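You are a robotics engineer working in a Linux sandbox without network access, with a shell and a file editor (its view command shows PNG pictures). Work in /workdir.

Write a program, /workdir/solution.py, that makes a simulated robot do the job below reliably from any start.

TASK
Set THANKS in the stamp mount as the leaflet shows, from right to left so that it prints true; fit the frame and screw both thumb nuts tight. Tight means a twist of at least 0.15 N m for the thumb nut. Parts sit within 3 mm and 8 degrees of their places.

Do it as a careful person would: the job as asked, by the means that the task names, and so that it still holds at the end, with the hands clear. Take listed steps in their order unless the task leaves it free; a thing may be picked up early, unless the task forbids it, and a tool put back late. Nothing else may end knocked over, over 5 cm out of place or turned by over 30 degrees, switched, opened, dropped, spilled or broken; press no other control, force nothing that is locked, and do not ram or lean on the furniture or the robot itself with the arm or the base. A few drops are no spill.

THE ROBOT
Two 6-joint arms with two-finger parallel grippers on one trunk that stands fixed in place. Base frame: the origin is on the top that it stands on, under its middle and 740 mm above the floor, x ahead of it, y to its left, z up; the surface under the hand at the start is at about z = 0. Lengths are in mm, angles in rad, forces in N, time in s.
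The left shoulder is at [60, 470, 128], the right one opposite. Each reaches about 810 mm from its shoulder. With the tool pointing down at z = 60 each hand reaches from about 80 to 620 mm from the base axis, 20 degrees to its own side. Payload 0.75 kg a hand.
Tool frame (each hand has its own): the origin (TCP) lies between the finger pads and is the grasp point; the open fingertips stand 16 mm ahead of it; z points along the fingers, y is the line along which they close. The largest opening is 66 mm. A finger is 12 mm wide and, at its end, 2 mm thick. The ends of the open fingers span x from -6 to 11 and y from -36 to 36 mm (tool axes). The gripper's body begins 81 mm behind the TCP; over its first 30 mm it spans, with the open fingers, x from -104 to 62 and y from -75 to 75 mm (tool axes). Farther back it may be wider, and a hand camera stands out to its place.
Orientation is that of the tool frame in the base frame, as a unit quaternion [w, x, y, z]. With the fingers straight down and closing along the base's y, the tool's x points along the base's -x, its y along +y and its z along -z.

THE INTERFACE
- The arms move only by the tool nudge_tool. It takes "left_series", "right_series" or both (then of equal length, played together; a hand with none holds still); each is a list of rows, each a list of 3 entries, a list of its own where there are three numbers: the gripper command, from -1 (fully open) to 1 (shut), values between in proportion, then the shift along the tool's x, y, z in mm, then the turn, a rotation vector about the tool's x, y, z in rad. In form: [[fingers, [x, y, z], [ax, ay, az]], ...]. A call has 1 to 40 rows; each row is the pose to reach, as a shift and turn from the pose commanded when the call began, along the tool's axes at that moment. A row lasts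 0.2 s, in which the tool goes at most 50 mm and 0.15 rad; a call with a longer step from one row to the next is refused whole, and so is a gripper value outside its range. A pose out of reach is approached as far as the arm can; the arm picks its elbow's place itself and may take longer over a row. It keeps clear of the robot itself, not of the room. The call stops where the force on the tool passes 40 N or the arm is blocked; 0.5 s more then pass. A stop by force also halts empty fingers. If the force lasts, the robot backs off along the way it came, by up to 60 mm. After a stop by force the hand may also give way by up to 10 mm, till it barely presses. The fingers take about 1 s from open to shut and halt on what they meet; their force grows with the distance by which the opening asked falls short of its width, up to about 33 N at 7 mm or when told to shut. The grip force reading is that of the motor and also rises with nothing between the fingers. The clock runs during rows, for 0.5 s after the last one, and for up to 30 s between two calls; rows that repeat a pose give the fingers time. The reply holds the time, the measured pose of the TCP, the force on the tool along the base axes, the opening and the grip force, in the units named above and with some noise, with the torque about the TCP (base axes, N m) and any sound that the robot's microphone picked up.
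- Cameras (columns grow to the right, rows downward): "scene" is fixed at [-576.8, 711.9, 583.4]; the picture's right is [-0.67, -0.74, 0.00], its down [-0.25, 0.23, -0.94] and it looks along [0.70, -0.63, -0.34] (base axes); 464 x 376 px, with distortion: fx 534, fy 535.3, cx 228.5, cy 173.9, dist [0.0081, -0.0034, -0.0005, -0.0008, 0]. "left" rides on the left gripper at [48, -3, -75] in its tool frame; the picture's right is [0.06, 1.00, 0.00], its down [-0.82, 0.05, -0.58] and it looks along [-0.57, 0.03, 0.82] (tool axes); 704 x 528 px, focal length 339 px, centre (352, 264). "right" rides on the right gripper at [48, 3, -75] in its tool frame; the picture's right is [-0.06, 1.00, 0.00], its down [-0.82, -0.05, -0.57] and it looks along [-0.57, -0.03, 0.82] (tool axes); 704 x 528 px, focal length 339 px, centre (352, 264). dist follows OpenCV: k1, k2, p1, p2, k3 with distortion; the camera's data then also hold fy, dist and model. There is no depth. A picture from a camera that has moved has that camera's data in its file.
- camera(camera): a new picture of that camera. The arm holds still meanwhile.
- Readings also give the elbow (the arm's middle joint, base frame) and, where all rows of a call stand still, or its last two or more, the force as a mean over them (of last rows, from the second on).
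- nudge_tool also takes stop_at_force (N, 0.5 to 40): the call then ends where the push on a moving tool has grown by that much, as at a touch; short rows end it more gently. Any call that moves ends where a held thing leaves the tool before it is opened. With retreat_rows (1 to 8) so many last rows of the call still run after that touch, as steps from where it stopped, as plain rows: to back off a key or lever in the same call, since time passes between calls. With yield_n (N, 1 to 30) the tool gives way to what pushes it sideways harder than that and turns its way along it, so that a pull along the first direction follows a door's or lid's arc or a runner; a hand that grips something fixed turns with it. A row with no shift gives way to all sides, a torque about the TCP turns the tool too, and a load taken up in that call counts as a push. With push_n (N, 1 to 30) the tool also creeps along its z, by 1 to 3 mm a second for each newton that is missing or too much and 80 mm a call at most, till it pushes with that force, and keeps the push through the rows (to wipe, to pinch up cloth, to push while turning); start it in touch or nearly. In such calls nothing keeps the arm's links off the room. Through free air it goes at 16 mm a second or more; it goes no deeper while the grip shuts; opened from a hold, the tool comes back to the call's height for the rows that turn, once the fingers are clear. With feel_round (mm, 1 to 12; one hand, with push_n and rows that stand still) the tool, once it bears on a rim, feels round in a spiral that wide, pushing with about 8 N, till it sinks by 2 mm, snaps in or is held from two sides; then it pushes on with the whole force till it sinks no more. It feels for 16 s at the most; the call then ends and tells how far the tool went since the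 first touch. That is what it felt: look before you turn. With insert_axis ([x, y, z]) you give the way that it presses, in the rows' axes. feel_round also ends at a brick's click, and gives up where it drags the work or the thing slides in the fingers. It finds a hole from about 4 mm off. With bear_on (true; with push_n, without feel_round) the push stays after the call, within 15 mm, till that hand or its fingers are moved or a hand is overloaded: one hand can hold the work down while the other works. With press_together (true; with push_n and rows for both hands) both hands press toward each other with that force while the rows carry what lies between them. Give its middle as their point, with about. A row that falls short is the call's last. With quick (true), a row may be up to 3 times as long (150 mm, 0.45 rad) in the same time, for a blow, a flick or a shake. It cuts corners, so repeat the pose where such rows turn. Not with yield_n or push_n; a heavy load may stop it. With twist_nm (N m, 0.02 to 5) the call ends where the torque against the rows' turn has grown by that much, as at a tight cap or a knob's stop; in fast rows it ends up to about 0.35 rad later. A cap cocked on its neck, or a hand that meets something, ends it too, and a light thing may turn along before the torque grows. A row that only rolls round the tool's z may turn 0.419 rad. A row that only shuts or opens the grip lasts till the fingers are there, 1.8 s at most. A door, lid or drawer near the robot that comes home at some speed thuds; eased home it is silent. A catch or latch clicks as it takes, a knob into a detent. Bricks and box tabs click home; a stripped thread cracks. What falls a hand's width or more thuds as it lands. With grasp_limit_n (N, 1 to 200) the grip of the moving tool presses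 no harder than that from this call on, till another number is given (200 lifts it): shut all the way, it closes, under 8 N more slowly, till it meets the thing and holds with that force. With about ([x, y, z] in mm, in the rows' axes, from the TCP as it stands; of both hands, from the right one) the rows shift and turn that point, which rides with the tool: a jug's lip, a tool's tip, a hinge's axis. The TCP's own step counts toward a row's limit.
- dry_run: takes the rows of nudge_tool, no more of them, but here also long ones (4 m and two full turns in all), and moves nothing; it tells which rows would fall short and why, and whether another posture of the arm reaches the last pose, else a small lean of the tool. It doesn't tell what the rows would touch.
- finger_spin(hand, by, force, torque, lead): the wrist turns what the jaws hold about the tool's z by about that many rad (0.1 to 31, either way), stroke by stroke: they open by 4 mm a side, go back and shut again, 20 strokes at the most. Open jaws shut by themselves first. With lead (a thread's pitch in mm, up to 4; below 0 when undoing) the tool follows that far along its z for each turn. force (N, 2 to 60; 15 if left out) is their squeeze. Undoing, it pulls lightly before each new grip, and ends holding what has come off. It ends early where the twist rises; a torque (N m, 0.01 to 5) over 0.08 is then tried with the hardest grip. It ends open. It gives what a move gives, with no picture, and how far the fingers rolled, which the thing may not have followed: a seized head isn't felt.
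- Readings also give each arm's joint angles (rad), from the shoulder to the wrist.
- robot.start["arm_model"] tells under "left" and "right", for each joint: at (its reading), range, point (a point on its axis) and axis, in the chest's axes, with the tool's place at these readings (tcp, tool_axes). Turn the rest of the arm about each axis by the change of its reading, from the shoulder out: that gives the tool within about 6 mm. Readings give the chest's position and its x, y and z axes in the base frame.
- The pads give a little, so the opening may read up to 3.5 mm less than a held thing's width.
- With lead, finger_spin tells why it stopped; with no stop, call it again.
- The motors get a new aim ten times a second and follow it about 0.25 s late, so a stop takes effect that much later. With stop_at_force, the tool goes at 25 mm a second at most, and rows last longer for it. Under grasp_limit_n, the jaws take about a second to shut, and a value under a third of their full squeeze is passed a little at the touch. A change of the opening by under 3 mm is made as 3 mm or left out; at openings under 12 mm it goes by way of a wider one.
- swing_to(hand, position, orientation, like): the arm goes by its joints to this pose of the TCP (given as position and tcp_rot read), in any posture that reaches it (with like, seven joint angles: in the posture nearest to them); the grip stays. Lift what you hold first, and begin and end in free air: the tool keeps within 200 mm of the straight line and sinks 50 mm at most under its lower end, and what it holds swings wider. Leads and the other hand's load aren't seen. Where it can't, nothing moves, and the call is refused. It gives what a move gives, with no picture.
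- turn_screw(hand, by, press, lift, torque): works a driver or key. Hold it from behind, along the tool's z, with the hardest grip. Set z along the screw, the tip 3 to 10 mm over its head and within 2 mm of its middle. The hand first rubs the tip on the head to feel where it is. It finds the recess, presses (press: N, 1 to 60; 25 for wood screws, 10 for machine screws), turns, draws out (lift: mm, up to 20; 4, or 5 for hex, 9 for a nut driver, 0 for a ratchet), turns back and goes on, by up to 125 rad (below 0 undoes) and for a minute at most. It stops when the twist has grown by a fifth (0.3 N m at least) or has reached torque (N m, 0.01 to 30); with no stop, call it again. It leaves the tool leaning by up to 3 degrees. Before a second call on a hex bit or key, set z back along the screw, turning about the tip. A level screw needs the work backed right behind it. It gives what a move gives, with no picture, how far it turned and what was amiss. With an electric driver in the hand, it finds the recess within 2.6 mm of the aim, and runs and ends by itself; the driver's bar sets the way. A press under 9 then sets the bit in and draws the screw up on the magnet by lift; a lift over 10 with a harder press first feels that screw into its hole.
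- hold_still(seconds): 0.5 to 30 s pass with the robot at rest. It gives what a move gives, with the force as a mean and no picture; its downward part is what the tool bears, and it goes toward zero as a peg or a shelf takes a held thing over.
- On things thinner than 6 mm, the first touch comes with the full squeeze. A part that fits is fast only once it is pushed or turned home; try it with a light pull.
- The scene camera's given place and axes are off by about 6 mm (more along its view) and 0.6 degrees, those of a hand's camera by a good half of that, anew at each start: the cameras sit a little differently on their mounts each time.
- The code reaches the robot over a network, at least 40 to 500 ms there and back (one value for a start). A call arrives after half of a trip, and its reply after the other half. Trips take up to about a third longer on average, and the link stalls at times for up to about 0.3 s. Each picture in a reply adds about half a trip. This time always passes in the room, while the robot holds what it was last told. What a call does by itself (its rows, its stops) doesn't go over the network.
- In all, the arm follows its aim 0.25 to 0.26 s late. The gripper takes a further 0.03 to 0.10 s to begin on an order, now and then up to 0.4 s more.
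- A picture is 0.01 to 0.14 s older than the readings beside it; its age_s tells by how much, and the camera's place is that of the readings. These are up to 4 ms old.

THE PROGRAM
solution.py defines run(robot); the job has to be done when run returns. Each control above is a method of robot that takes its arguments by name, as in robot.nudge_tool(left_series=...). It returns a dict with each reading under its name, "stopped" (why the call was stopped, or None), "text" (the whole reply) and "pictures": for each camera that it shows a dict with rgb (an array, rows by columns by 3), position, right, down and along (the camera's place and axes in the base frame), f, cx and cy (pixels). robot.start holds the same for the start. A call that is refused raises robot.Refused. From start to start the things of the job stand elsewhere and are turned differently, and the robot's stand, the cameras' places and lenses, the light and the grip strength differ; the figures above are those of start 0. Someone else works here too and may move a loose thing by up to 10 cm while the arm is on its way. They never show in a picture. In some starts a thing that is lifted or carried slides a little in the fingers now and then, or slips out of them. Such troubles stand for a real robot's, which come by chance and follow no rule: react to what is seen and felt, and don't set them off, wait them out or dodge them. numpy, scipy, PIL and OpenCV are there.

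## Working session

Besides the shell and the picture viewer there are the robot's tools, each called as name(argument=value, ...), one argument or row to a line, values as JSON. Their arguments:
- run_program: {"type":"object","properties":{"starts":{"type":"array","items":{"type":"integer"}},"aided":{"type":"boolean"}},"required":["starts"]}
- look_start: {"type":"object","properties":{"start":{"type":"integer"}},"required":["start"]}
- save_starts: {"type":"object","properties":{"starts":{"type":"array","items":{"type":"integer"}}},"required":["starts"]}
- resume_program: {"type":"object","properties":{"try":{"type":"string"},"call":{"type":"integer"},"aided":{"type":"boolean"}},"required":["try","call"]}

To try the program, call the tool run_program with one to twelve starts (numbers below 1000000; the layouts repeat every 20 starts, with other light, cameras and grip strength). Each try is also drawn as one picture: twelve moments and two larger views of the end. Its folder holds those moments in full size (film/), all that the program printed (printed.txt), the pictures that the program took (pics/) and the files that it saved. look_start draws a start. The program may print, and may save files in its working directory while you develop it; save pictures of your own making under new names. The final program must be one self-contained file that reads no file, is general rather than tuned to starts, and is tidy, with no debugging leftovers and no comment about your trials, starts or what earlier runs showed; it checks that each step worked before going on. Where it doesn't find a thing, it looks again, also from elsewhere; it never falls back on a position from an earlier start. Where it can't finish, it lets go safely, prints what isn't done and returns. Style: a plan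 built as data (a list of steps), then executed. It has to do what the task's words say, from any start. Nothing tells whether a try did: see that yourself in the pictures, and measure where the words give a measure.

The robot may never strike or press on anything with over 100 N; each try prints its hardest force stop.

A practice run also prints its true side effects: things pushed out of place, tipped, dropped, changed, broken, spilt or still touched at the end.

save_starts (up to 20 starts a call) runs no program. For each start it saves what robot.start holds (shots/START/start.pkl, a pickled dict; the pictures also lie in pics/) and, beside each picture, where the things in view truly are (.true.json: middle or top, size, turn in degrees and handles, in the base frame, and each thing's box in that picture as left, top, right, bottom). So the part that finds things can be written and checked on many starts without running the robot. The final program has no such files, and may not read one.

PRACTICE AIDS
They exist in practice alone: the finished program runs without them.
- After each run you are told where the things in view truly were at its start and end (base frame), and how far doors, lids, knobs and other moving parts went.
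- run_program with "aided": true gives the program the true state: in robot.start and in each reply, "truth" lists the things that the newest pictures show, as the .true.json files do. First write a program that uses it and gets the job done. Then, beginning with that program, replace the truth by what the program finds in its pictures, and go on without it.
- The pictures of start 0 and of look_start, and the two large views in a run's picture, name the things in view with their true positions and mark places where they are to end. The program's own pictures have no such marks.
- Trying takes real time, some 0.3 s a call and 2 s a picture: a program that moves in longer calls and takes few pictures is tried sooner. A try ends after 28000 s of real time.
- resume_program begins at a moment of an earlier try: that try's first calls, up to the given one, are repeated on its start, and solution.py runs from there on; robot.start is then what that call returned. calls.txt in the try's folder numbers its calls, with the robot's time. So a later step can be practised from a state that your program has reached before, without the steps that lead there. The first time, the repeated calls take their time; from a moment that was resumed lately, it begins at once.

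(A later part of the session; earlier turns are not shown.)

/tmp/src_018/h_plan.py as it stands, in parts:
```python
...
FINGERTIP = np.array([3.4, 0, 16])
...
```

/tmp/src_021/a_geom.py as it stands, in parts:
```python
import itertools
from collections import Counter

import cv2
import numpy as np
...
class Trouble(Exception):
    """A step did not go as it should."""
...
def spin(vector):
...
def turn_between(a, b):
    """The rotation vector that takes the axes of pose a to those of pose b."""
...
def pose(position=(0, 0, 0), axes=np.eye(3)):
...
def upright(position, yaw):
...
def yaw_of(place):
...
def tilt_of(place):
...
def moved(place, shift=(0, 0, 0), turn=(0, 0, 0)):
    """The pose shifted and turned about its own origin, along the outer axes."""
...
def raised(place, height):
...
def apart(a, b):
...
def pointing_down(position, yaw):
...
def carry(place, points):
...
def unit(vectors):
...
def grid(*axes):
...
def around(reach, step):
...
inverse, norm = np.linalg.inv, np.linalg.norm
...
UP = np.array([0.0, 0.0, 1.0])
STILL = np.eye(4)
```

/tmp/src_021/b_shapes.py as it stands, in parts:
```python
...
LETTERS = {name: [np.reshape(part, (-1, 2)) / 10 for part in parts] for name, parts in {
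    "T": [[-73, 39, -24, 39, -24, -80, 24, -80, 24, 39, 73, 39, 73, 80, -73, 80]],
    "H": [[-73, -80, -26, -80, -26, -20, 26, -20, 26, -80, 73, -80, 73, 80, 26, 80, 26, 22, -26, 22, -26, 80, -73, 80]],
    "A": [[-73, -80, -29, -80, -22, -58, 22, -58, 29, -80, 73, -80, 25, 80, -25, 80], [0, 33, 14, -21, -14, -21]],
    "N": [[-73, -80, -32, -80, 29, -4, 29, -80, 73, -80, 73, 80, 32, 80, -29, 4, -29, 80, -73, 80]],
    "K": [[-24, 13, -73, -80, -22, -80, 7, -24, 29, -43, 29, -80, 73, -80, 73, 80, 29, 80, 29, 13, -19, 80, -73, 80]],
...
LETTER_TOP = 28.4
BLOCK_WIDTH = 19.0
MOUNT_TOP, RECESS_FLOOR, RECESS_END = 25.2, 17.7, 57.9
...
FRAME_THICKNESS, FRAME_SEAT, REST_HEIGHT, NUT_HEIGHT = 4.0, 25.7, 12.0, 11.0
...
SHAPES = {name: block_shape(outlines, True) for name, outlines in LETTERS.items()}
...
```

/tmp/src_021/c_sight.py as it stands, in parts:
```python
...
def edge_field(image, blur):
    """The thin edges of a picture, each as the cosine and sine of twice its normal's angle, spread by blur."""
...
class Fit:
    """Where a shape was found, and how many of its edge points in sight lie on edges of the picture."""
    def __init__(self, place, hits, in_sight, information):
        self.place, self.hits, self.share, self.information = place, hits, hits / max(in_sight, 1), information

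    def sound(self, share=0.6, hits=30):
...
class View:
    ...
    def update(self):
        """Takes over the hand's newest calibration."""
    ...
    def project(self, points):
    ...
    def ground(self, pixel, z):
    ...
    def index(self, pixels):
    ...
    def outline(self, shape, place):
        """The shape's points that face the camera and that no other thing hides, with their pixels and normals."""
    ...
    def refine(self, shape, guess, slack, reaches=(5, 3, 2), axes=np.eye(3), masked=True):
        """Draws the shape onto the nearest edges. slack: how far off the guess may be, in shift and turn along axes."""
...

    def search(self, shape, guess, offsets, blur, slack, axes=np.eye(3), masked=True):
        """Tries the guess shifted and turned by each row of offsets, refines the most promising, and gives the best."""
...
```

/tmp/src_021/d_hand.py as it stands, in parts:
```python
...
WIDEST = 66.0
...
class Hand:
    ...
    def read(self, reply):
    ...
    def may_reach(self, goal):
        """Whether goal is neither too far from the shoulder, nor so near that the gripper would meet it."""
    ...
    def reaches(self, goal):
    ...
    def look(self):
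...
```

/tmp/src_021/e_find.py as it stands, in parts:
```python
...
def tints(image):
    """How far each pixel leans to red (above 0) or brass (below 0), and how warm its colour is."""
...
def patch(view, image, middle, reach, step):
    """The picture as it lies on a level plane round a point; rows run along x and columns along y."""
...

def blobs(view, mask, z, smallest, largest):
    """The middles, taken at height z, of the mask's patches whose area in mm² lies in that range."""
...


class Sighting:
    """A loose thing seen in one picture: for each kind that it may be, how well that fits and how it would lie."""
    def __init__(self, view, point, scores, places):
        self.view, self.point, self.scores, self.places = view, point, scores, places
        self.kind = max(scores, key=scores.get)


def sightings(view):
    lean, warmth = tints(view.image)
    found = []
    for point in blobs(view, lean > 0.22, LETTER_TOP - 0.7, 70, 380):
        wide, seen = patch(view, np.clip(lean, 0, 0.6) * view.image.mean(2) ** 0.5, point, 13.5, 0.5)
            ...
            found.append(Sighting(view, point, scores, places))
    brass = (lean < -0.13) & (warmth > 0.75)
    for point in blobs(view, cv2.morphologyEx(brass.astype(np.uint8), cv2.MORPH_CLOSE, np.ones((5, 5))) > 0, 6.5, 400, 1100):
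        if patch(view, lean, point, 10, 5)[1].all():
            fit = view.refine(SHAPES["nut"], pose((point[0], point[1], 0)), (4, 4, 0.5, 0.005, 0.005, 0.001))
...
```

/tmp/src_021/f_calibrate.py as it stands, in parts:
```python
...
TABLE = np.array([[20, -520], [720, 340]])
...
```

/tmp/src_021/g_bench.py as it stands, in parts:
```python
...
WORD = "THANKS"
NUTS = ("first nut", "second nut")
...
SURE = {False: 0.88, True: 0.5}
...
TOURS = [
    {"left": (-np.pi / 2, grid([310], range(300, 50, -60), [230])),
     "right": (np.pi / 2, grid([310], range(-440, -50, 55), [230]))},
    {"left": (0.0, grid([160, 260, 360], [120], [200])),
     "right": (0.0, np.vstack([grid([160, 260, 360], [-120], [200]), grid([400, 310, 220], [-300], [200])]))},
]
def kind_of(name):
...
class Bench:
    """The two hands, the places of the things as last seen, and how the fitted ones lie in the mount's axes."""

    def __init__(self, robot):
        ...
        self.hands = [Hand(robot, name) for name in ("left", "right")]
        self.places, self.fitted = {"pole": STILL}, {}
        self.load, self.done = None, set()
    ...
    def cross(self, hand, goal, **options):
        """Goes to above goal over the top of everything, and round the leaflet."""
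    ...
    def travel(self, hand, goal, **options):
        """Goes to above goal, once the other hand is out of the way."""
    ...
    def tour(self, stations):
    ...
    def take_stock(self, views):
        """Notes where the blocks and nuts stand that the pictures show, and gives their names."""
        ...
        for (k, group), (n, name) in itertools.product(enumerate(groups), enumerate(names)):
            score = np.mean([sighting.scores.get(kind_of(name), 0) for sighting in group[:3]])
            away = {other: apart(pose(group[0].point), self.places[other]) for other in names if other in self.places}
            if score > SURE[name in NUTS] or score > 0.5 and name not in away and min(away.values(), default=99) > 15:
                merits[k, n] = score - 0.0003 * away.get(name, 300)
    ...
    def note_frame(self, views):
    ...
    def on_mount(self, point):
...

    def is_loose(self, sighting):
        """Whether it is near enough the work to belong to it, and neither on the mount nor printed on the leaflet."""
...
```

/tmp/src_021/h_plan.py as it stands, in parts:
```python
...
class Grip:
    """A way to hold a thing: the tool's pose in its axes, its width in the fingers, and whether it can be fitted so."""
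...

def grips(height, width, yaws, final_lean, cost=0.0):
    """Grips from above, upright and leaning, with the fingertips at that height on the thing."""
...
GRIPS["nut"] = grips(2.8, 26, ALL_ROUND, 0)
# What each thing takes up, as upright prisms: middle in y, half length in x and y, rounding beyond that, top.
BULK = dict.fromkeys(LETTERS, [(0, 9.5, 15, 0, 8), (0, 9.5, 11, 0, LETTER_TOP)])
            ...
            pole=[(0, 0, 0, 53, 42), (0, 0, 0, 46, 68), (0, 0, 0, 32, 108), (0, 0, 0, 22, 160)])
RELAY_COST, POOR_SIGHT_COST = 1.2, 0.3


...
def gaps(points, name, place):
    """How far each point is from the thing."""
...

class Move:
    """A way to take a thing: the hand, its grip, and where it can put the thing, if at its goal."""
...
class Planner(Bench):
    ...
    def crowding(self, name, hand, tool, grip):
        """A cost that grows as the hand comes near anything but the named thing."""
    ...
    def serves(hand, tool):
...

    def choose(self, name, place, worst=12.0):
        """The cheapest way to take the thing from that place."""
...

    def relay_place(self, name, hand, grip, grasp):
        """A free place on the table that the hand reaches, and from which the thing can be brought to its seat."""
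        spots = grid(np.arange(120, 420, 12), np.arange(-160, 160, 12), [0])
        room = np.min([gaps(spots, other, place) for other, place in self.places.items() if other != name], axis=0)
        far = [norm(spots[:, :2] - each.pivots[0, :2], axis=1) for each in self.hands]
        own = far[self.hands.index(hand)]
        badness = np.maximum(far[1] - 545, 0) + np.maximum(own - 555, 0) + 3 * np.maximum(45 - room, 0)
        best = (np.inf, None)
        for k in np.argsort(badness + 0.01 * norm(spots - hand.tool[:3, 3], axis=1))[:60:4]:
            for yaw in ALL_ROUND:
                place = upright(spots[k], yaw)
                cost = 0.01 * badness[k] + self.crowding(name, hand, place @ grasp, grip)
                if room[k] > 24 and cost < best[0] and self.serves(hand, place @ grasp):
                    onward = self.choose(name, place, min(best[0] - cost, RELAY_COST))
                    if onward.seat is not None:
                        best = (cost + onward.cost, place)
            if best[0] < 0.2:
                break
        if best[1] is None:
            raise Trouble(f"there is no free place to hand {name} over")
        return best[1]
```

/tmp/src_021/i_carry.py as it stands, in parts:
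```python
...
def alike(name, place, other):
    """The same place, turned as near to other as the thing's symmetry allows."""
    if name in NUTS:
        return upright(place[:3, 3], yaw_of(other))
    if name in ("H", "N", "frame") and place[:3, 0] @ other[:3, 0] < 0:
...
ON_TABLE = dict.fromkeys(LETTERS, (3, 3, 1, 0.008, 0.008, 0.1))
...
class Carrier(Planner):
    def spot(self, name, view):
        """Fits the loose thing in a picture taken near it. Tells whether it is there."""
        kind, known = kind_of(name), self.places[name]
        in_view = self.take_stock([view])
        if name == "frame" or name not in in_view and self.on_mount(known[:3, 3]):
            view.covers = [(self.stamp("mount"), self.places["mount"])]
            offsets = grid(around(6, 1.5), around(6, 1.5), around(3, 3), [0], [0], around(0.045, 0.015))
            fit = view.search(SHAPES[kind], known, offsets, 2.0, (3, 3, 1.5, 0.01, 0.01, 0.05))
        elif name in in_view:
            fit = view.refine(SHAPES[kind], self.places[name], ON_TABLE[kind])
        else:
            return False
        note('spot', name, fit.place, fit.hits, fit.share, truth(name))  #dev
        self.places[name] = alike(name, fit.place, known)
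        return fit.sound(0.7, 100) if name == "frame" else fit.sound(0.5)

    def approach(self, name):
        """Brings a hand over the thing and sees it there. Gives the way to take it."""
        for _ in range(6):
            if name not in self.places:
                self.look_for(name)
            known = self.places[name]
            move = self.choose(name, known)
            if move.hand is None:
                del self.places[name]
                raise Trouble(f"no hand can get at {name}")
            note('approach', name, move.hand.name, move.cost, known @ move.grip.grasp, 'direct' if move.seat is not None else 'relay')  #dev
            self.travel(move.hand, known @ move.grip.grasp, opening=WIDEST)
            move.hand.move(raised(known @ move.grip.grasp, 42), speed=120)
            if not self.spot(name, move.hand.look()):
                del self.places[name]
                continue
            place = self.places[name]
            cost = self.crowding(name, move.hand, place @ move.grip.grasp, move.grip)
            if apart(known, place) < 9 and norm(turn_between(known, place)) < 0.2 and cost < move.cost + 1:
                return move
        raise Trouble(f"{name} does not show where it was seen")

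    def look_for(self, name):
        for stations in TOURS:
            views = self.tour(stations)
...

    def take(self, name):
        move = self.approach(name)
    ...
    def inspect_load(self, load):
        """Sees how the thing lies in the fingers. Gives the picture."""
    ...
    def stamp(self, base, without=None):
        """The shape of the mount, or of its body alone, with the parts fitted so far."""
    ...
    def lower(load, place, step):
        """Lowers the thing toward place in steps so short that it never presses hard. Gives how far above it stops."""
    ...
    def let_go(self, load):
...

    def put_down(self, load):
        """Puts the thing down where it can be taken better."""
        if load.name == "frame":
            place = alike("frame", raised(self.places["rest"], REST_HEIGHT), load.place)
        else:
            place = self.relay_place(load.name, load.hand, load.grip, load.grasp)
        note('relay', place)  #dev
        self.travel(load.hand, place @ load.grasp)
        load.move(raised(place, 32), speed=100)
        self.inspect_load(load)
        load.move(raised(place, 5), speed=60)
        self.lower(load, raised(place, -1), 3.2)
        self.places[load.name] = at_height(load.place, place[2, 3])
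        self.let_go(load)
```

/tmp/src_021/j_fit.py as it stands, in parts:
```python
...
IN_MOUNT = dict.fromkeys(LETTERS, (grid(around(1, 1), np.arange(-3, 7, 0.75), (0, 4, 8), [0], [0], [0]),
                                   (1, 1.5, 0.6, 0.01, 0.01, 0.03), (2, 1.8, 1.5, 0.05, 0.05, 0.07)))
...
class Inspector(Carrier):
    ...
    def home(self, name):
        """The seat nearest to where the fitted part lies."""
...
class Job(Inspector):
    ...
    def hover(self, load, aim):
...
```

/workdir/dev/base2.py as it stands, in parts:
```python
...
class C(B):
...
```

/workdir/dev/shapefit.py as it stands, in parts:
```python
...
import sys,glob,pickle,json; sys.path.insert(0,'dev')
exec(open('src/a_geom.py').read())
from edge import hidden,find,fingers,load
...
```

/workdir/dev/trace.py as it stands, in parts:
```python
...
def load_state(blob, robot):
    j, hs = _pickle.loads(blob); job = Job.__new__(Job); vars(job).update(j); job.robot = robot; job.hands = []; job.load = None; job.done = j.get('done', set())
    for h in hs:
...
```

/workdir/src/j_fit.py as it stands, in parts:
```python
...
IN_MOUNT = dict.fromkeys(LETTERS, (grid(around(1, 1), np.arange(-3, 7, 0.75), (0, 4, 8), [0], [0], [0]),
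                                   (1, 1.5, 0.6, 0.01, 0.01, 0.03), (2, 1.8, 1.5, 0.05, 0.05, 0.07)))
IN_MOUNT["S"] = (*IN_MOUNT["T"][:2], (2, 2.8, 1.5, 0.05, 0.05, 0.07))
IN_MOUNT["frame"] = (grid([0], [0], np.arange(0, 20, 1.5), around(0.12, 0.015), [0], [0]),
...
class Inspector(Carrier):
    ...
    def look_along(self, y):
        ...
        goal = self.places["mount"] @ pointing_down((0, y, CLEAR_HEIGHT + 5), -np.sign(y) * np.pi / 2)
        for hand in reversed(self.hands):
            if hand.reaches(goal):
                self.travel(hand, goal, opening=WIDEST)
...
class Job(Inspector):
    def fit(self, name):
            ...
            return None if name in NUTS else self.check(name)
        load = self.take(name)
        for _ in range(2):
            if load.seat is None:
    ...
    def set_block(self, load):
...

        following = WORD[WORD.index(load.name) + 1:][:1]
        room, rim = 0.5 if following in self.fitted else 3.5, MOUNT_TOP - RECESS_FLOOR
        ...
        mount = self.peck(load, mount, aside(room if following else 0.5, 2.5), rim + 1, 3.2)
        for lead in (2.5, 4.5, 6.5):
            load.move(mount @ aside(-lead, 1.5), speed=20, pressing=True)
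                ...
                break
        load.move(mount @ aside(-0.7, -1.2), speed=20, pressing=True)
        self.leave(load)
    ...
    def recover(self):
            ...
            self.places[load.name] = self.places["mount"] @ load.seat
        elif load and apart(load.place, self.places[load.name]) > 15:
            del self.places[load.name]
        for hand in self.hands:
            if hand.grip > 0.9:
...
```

```bash
cd /workdir; grep -h " spot " runs/021_start*/notes.txt runs/020*/notes.txt | python3 -c "
import sys,re,collections
d=collections.defaultdict(list)
for l in sys.stdin:
    m=re.search(r'spot (.*?) <.*> (\d+) ([\d.]+)',l); d['nut' if 'nut' in m[1] else 'frame' if m[1]=='frame' else 'blk'].append(float(m[3]))
for k,v in d.items(): print(k,len(v),sorted(v)[:8])"
grep -h " held " runs/021_start*/notes.txt runs/020*/notes.txt | python3 -c "
import sys,re,collections
d=collections.defaultdict(list)
for l in sys.stdin:
    m=re.search(r'held (.*?) \(.*?\) (\d+) ([\d.]+)',l); d['nut' if 'nut' in m[1] else 'frame' if m[1]=='frame' else 'blk'].append(float(m[3]))
for k,v in d.items(): print(k,len(v),sorted(v)[:8])"
python3 - <<'E'
exec(open('dev/ed.py').read())
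sub('a_geom.py','from collections import Counter\n','from collections import Counter\nfrom contextlib import suppress\n')
between('c_sight.py','    def search(',None,'''    def agreement(self, shape, guess, offsets, field, axes=np.eye(3)):
        """How well the shape lies on the field's edges when the guess is shifted and turned by each row of offsets."""
        points, _, normals = self.outline(shape, guess)
        stride = len(points) // 150 + 1
        arms, normals = points[::stride] @ guess[:3, :3].T, normals[::stride]
        wanted = stride * np.stack([normals[:, 0] ** 2 - normals[:, 1] ** 2, 2 * normals.prod(1)], axis=1)
        scores = []
        for rows in np.array_split(offsets, len(offsets) // 2000 + 1):
            turned = arms @ Rotation.from_rotvec(rows[:, 3:] @ axes.T).as_matrix().transpose(0, 2, 1)
            pixels = self.project(turned + guess[:3, 3] + rows[:, None, :3] @ axes.T)
            scores.append((field[self.index(pixels)] * wanted).sum((1, 2)))
        return np.concatenate(scores)

    def search(self, shape, guess, offsets, blur, slack, axes=np.eye(3)):
        """Tries the guess at each row of offsets, refines the most promising, and gives the best."""
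        scores = self.agreement(shape, guess, offsets, edge_field(self.image, blur) * self.free[..., None], axes)
        starts = [guess] + [moved(guess, axes @ row[:3], axes @ row[3:]) for row in offsets[np.argsort(-scores)[:6]]]
        fits = [self.refine(shape, start, slack, (2 * blur + 1, blur + 1, 2, 2), axes) for start in starts]
        return max(fits, key=lambda fit: fit.hits * (1 - 0.005 * norm((fit.place - guess)[:3, 3])))
''')
between('e_find.py','def blobs(','class Sighting','''def blobs(view, kind):
    """The middle and the number of pixels of each patch of brass, for nuts, or else of the letters' red."""
    lean, warmth = tints(view.image)
    mask = np.uint8((lean < -0.13) & (warmth > 0.75) if kind == "nut" else lean > 0.22)
    if kind == "nut":
        mask = cv2.morphologyEx(mask, cv2.MORPH_CLOSE, np.ones((5, 5)))
    _, _, stats, middles = cv2.connectedComponentsWithStats(mask * view.free)
    return [(middle, pixels) for middle, pixels in zip(middles[1:], stats[1:, cv2.CC_STAT_AREA]) if pixels >= 25]


def level_blobs(view, kind, z, smallest, largest):
    """The middles, taken at height z, of the patches whose area in mm² lies in that range and that are seen steeply."""
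    eye = view.camera[:3, 3]
    for middle, pixels in blobs(view, kind):
        point, a, b = (view.ground(middle + step, z) for step in ((0, 0), (1, 0), (0, 1)))
        if smallest < pixels * norm(np.cross(a - point, b - point)) < largest and norm(point - eye) < 1.85 * (eye[2] - z):
            yield point


''')
sub('e_find.py','''    lean, warmth = tints(view.image)
    found = []
    for point in blobs(view, lean > 0.22, LETTER_TOP - 0.7, 70, 380):''','''    lean, _ = tints(view.image)
    found = []
    for point in level_blobs(view, "letter", LETTER_TOP - 0.7, 70, 380):''')
between('e_find.py','    brass = (lean','        if patch(view, lean','''    for point in level_blobs(view, "nut", 6.5, 400, 1100):
''')
sub('e_find.py','        self.kind = max(scores, key=scores.get)\n','')
open('src/e_find.py','a').write('''

# For each kind of thing: the middle of its coloured part, and the turns from upright with which it can lie on a flat top.
MARKS = {**dict.fromkeys(LETTERS, (LETTER_TOP - 1) * UP), "nut": NUT_HEIGHT / 2 * UP}
LIES = dict.fromkeys(LETTERS, [(0, 0, 0), (0, np.pi / 2, 0), (0, -np.pi / 2, 0), (1.82, 0, 0), (-1.82, 0, 0)])
LIES.update(nut=[(0, 0, 0), (0, 0.35, 0), (0, 0.7, 0), (0, 1.1, 0), (0, np.pi / 2, 0)])


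def find_fallen(kind, views, seen_in, pixel):
    """Fits the thing to all views, lying in any way and at any height, with its coloured part at that pixel of one."""
    shape, fields = SHAPES[kind], [edge_field(view.image, 2.5) * view.free[..., None] for view in views]
    marks = np.vstack([seen_in.ground(pixel, z) + grid(around(6, 2), around(6, 2), [0]) for z in np.arange(4, 78, 2.5)])
    offsets, guesses = np.c_[marks - marks[0], marks * 0], []
    for lie, yaw in itertools.product(LIES[kind], np.arange(24) * np.pi / 12):
        guess = upright(marks[0], yaw) @ pose(axes=spin(lie)) @ pose(-MARKS[kind])
        above = offsets[offsets[:, 2] + carry(guess, shape.points)[:, 2].min() > -3]
        scores = sum(view.agreement(shape, guess, above, field) for view, field in zip(views, fields))
        guesses.append((scores.max(), moved(guess, above[scores.argmax(), :3])))
    results = []
    for _, place in sorted(guesses, key=lambda guess: -guess[0])[:12]:
        for view in views * 2:
            place = view.refine(shape, place, (1, 1, 1, 0.06, 0.06, 0.06), (5, 3, 2)).place
        results.append(Fit(place, *np.sum([view.tally(shape, place) for view in views], axis=0), None))
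    return max(results, key=lambda fit: fit.hits)
''')
sub('c_sight.py','''    def agreement(''','''    def tally(self, shape, place):
        """How many of the shape's edge points lie on edges of the picture, and how many are in sight."""
        fit = self.refine(shape, place, (0.4, 0.4, 0.4, 0.01, 0.01, 0.01), (3, 2))
        return fit.hits, fit.in_sight

    def agreement(''')
sub('c_sight.py','''        self.place, self.hits, self.share, self.information = place, hits, hits / max(in_sight, 1), information
''','''        self.place, self.hits, self.in_sight, self.information = place, hits, in_sight, information
        self.share = hits / max(in_sight, 1)
''')
# bench
sub('g_bench.py','self.places, self.fitted = {"pole": STILL}, {}','self.places, self.traces, self.fitted = {"pole": STILL}, {}, {}')
sub('g_bench.py','"""The two hands, the places of the things as last seen, and how the fitted ones lie in the mount\'s axes."""','"""The hands, where the things were last seen or got lost, and how the fitted ones lie in the mount\'s axes."""')
sub('g_bench.py','''            score = np.mean([sighting.scores.get(kind_of(name), 0) for sighting in group[:3]])
''','''            scores = {kind: np.mean([sighting.scores[kind] for sighting in group[:3]]) for kind in group[0].scores}
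            score = scores.get(kind_of(name), 0)
            sure = score > SURE[name in NUTS] and score == max(scores.values())
''')
sub('g_bench.py','if score > SURE[name in NUTS] or score > 0.5','if sure or score > 0.5')
between('g_bench.py','    def is_loose(',None,'''    def is_printed(self, view, point):
        return gaps(np.linspace(point, view.camera[:3, 3], 60), "leaflet", self.places["leaflet"]).min() < -16

    def is_loose(self, sighting):
        """Whether it is near enough the work to belong to it, and neither on the mount nor printed on the leaflet."""
        point = sighting.point
        near = (TABLE[0] < point[:2]).all() and (point[:2] < TABLE[1]).all()
        return near and not self.on_mount(point) and not self.is_printed(sighting.view, point)
''')
# planner
between('h_plan.py','def grips(','# What each thing takes up','''def grips(height, width, yaws, final_lean, cost=0.0, pitches=(0, -0.08, 0.08, -0.16, 0.16, -0.26, 0.26, 0.38, 0.5, 0.6, 0.68)):
    """Grips from above, upright and leaning, with the fingertips at that height on the thing."""
    return [Grip(cost + 12 * abs(roll) + 4 * abs(pitch),
                 pointing_down((0, 0, height + 3 * abs(pitch)), yaw) @ pose(axes=spin((roll, pitch, 0))) @ pose(-FINGERTIP),
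                 width, max(abs(roll), abs(pitch)) <= final_lean)
            for yaw in yaws for roll in (0, -0.06, 0.06, -0.11, 0.11, -0.16, 0.16) for pitch in pitches]


ALONG, ACROSS, ALL_ROUND = (0, np.pi), (-np.pi / 2, np.pi / 2), np.arange(12) * np.pi / 6
RIGHTING = (1.0, 1.12, 1.25, 1.4, 1.57, 1.8)
GRIPS = dict.fromkeys(LETTERS, grips(11.5, 22, ALONG, 0.3) + grips(11.5, BLOCK_WIDTH, ACROSS, -1) +
                      grips(13, 22, ALONG, -1, 0, RIGHTING) + grips(11, BLOCK_WIDTH, ACROSS, -1, 0, RIGHTING))
GRIPS["frame"] = grips(-7, 42, ACROSS, 0.1) + grips(-3, 42, ACROSS, 0.1, 0.8) + grips(1, 42, ACROSS, 0.1, 1.6)
GRIPS["nut"] = grips(2.2, 26, ALL_ROUND, 0) + grips(2.2, 26, ALONG, -1, 0, RIGHTING)
''')
sub('h_plan.py','RELAY_COST, POOR_SIGHT_COST = 1.2, 0.3','RELAY_COST, POOR_SIGHT_COST = 1.2, 0.3\nSTEEPEST = 0.82')
sub('h_plan.py','''class Move:''','''def tipped(name, place, grasp):
    """The upright place, or where the tool would lean too far for that, the thing on its edge, ready to tip onto it."""
    back, points = -(place @ grasp)[:3, 2], SHAPES[kind_of(name)].points
    place = moved(place, turn=max(0, np.arccos(min(back[2], 1)) - STEEPEST) * unit(np.cross(back, UP)))
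    return raised(place, points[:, 2].min() - (points @ place[2, :3]).min())


class Move:''')
sub('h_plan.py','worst=12.0','worst=14.0')
between('h_plan.py','    def relay_place(',None,'''    def relay_place(self, name, hand, grip, grasp):
        """A free place on the table from which the thing can be brought to its seat, or else the one it came from."""
        spots = grid(np.arange(120, 420, 12), np.arange(-160, 160, 12), [0])
        room = np.min([gaps(spots, other, place) for other, place in self.places.items() if other != name], axis=0)
        far = [norm(spots[:, :2] - each.pivots[0, :2], axis=1) for each in self.hands]
        own = far[self.hands.index(hand)]
        badness = np.maximum(far[1] - 545, 0) + np.maximum(own - 555, 0) + 3 * np.maximum(45 - room, 0)
        best = (8.0, self.places[name])
        for k in np.argsort(badness + 0.01 * norm(spots - hand.tool[:3, 3], axis=1))[:120:4]:
            for place in (upright(spots[k], yaw) for yaw in ALL_ROUND):
                tool = tipped(name, place, grasp) @ grasp
                cost = 0.01 * badness[k] + self.crowding(name, hand, tool, grip)
                if room[k] > 24 and cost < best[0] and self.serves(hand, tool):
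                    onward = self.choose(name, place, min(best[0] - cost, RELAY_COST))
                    if onward.seat is not None:
                        best = (cost + onward.cost, tipped(name, place, grasp))
            if best[0] < 0.2:
                break
        return best[1]
''')
# carrier
sub('i_carry.py','        return upright(place[:3, 3], yaw_of(other))','        return place @ upright((0, 0, 0), yaw_of(inverse(place) @ other))')
between('i_carry.py','    def spot(','    def take(','''    def spot(self, name, view):
        """Fits the loose thing in a picture taken near it. Tells whether it is there, and notes it as lost if not."""
        kind, known = kind_of(name), self.places[name]
        in_view = self.take_stock([view])
        if name == "frame" or known[2, 3] > 4 or tilt_of(known) > 0.15:
            view.covers = [(self.stamp("mount"), self.places["mount"])]
            offsets = grid(around(6, 1.5), around(6, 1.5), around(3, 3), [0], [0], around(0.045, 0.015))
            fit = view.search(SHAPES[kind], known, offsets, 2.0, (3, 3, 1.5, 0.01, 0.01, 0.05))
            there = fit.sound(0.7, 100) if name == "frame" else fit.sound(0.5, 20)
        else:
            fit = view.refine(SHAPES[kind], self.places[name], ON_TABLE[kind])
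            there = name in in_view and fit.sound(0.5 if name in NUTS else 0.62)
        note('spot', name, fit.place, fit.hits, fit.share, there, truth(name))  #dev
        self.places[name] = alike(name, fit.place, known)
        if not there:
            self.lose(name, known)
        return there

    def lose(self, name, place):
        self.places.pop(name, None)
        self.traces[name] = place[:3, 3] * (1, 1, 0)

    def approach(self, name):
        """Brings a hand over the thing and sees it there. Gives the way to take it."""
        for _ in range(6):
            self.look_for(name)
            known = self.places[name]
            move = self.choose(name, known)
            if move.hand is None:
                self.lose(name, known)
                raise Trouble(f"no hand can get at {name}")
            note('approach', name, move.hand.name, move.cost, known @ move.grip.grasp, 'direct' if move.seat is not None else 'relay')  #dev
            self.travel(move.hand, known @ move.grip.grasp, opening=WIDEST)
            move.hand.move(raised(known @ move.grip.grasp, 42), speed=120)
            if self.spot(name, move.hand.look()):
                place = self.places[name]
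                cost = self.crowding(name, move.hand, place @ move.grip.grasp, move.grip)
                if apart(known, place) < 9 and norm(turn_between(known, place)) < 0.2 and cost < move.cost + 1:
                    return move
        raise Trouble(f"{name} does not show where it was seen")

    def look_for(self, name):
        """Finds the thing if it is lost: first round where it was, then anywhere on the table."""
        if name not in self.places and name in self.traces:
            self.look_round(name, self.traces.pop(name))
        for stations in TOURS:
            if name not in self.places:
                views = self.tour(stations)
                self.take_stock(views)
                if name == "frame":
                    self.note_frame(views)
        if name not in self.places:
            raise Trouble(f"{name} is not to be found")

    def lookouts(self, name, point):
        """Hands and their poses from which the point shows well, each from another side."""
        hands = sorted(self.hands, key=lambda hand: norm(point - hand.pivots[0]))
        x, y, _ = point - hands[0].pivots[0]
        shifts = sorted(grid(around(160, 40), around(160, 40), [0]), key=norm)
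        for yaw in np.arctan2(y, x) + np.array([0, 1.9, -1.9]):
            for hand, shift in itertools.product(hands, shifts):
                goal = pointing_down(point + shift + 125 * UP, yaw) @ pose((25, 0, 0))
                right, down, ahead = carry(inverse(goal @ hand.eye), point)
                if abs(right) < 0.6 * ahead and -0.5 * ahead < down < -0.15 * ahead and hand.may_reach(goal):
                    if self.crowding(name, hand, goal, GRIPS["nut"][0]) < 0.2 and hand.reaches(goal):
                        yield hand, goal
                        break

    def strays(self, name, view, point):
        """The patches of the thing's colour near the point that no other thing accounts for."""
        others = [carry(place, MARKS[kind_of(other)]) for other, place in self.places.items() if kind_of(other) in MARKS]
        for pixel, size in blobs(view, kind_of(name)):
            own = all(norm(view.ground(pixel, mark[2]) - mark) > 13 for mark in others)
            if own and norm(view.ground(pixel, 15) - point) < 140 and not self.is_printed(view, view.ground(pixel, 10)):
                yield size, view, pixel

    def look_round(self, name, point):
        """Looks closely for a thing that may have fallen over, or onto something."""
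        views = []
        for hand, goal in self.lookouts(name, point):
            self.travel(hand, goal, opening=WIDEST)
            views.append(hand.look())
            if name in self.take_stock(views[-1:]) and self.spot(name, views[-1]):
                return
        if name == "frame":
            return self.note_frame(views)
        for view in views:
            view.covers = [(self.stamp("mount"), self.places["mount"])]
        strays = [stray for view in views for stray in self.strays(name, view, point)]
        for _, view, pixel in sorted(strays, key=lambda stray: -stray[0])[:3]:
            fit = find_fallen(kind_of(name), views, view, pixel)
            note('fallen', name, len(views), len(strays), fit.place, fit.hits, fit.share, carry(fit.place, 14 * UP), truth(name))  #dev
            if fit.sound(0.55, 50):
                self.places[name] = fit.place
                return

''')
between('i_carry.py','    def put_down(',None,'''    def put_down(self, load):
        """Puts the thing down where it can be taken better."""
        if load.name != "frame":
            place = self.relay_place(load.name, load.hand, load.grip, load.grasp)
        elif "rest" in self.places:
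            place = alike("frame", raised(self.places["rest"], REST_HEIGHT), load.place)
        else:
            place = self.places["frame"]
        note('relay', place, place @ load.grasp)  #dev
        self.travel(load.hand, place @ load.grasp)
        load.move(raised(place, 32), speed=100)
        with suppress(Trouble):
            self.inspect_load(load)
        load.move(raised(place, 6), speed=60)
        self.lower(load, place, 3.2)
        self.places[load.name] = upright((*load.place[:2, 3], place[2, 3] * (load.name == "frame")), yaw_of(load.place))
        self.let_go(load)
''')
# fit
sub('j_fit.py','(2, 1.8, 1.5, 0.05, 0.05, 0.07)))\nIN_MOUNT["S"] = (*IN_MOUNT["T"][:2], (2, 2.8, 1.5, 0.05, 0.05, 0.07))','(2, 3.0, 1.5, 0.05, 0.05, 0.07)))')
sub('j_fit.py','        for hand in reversed(self.hands):\n            if hand.reaches(goal):','        for hand in sorted(self.hands, key=lambda hand: norm(goal[:3, 3] - hand.pivots[0])):\n            if hand.reaches(goal):')
sub('j_fit.py','''        load = self.take(name)
        for _ in range(2):''','''        load = self.take(name)
        for _ in range(3):''')
between('j_fit.py','        following = ','        for lead in (2.5','''        index, rim = WORD.index(load.name), MOUNT_TOP - RECESS_FLOOR
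        before, after = WORD[index - 1:index], WORD[index + 1:index + 2]
        short = max(0, (self.fitted[before] - self.home(before))[1, 3]) if before in self.fitted else 0
        room = 0.5 if after in self.fitted else 3.5 + short
        mount = self.hover(load, aside(room, 38))
        load.move(mount @ aside(room, 31), mount @ aside(room, rim + 8), speed=50)
        if not after:
            room = 0.5
            load.move(mount @ aside(-short, rim + 5), speed=20)
        mount = self.peck(load, mount, aside(room, 2.5), rim + 1, 3.2)
''')
sub('j_fit.py','aside(-0.7, -1.2)','aside(-lead, -1.2)')
sub('j_fit.py','''                del self.places[name]
''','''                self.lose(name, self.places[name])
''')
sub('j_fit.py','''        elif load and apart(load.place, self.places[load.name]) > 15:
            del self.places[load.name]
''','''        elif load:
            self.lose(load.name, load.place)
''')
E
sed -i "s/job.done = j.get('done', set())/job.done = j.get('done', set()); job.traces = j.get('traces', {})/" dev/trace.py; python3 dev/build.py; python3 dev/t_plan.py 7 10 13
```

```text
blk 105 [0.79, 0.8, 0.8, 0.81, 0.83, 0.84, 0.85, 0.85]
frame 14 [0.96, 0.96, 1.0, 1.0, 1.0, 1.0, 1.0, 1.0]
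nut 40 [0.62, 0.62, 0.64, 0.64, 0.65, 0.67, 0.68, 0.69]
1714 lines
7 2s T:l1.2>(168,56)r0.0 H:r0.0 A:l1.0[0,-15] N:r1.7[0,5]>(240,-160)r0.0 K:r0.2 S:r0.0 frame:r0.0 first:r2.2[0,-15]>(240,-160)r0.0 secon:r0.0
10 1s T:r0.0 H:r0.0 A:l1.2>(168,56)r0.0 N:r0.0 K:r0.0 S:l4.7[-3,36]>(168,56)r0.0 frame:r0.0 first:l0.0 secon:r0.0
13 2s T:l1.2>(192,56)r0.0 H:l1.2>(192,56)r0.0 A:l1.0[0,-15] N:r0.0 K:r0.1 S:r0.0 frame:r0.0 first:l0.0 secon:r0.0Traceback (most recent call last):
  File "<string>", line 5, in <module>
    m=re.search(r'held (.*?) \(.*?\) (\d+) ([\d.]+)',l); d['nut' if 'nut' in m[1] else 'frame' if m[1]=='frame' else 'blk'].append(float(m[3]))
                                                                             ~^^^
TypeError: 'NoneType' object is not subscriptable
```

```bash
cd /workdir; ls; ls src dev; wc -l src/*
```

```text
dev
pics
runs
shots
solution.py
src
start0
dev:
aim.py
an3.py
ba0.py
ba1.py
ba2.py
ba3.py
ba4.py
base.py
base2.py
blk.pkl
brief.py
build.py
dims.py
ed.py
edge.py
fing.py
fing2.py
hid.py
hid0.pkl
hid2.py
joints.py
joints2.py
joints3.py
joints4.py
joints5.py
kin.py
layouts.py
letters0.py
letters1.py
lib.py
m1.png
m2.png
m_left.png
m_right.png
m_scene.png
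mont.py
pic.py
prof.py
shapefit.py
t_col.py
t_leaf.py
t_mount.py
t_plan.py
t_sight.py
t_sm.py
t_stock.py
t_v2.py
t_views.py
trace.py
tri.py
x_dry.py
x_fric.py
x_spin.py
x_survey.py

src:
a_geom.py
b_shapes.py
c_sight.py
d_hand.py
e_find.py
f_calibrate.py
g_bench.py
h_plan.py
i_carry.py
j_fit.py
z_run.py
   90 src/a_geom.py
  150 src/b_shapes.py
  156 src/c_sight.py
  214 src/d_hand.py
  113 src/e_find.py
  147 src/f_calibrate.py
  153 src/g_bench.py
  151 src/h_plan.py
  206 src/i_carry.py
  259 src/j_fit.py
   14 src/z_run.py
 1653 total
```

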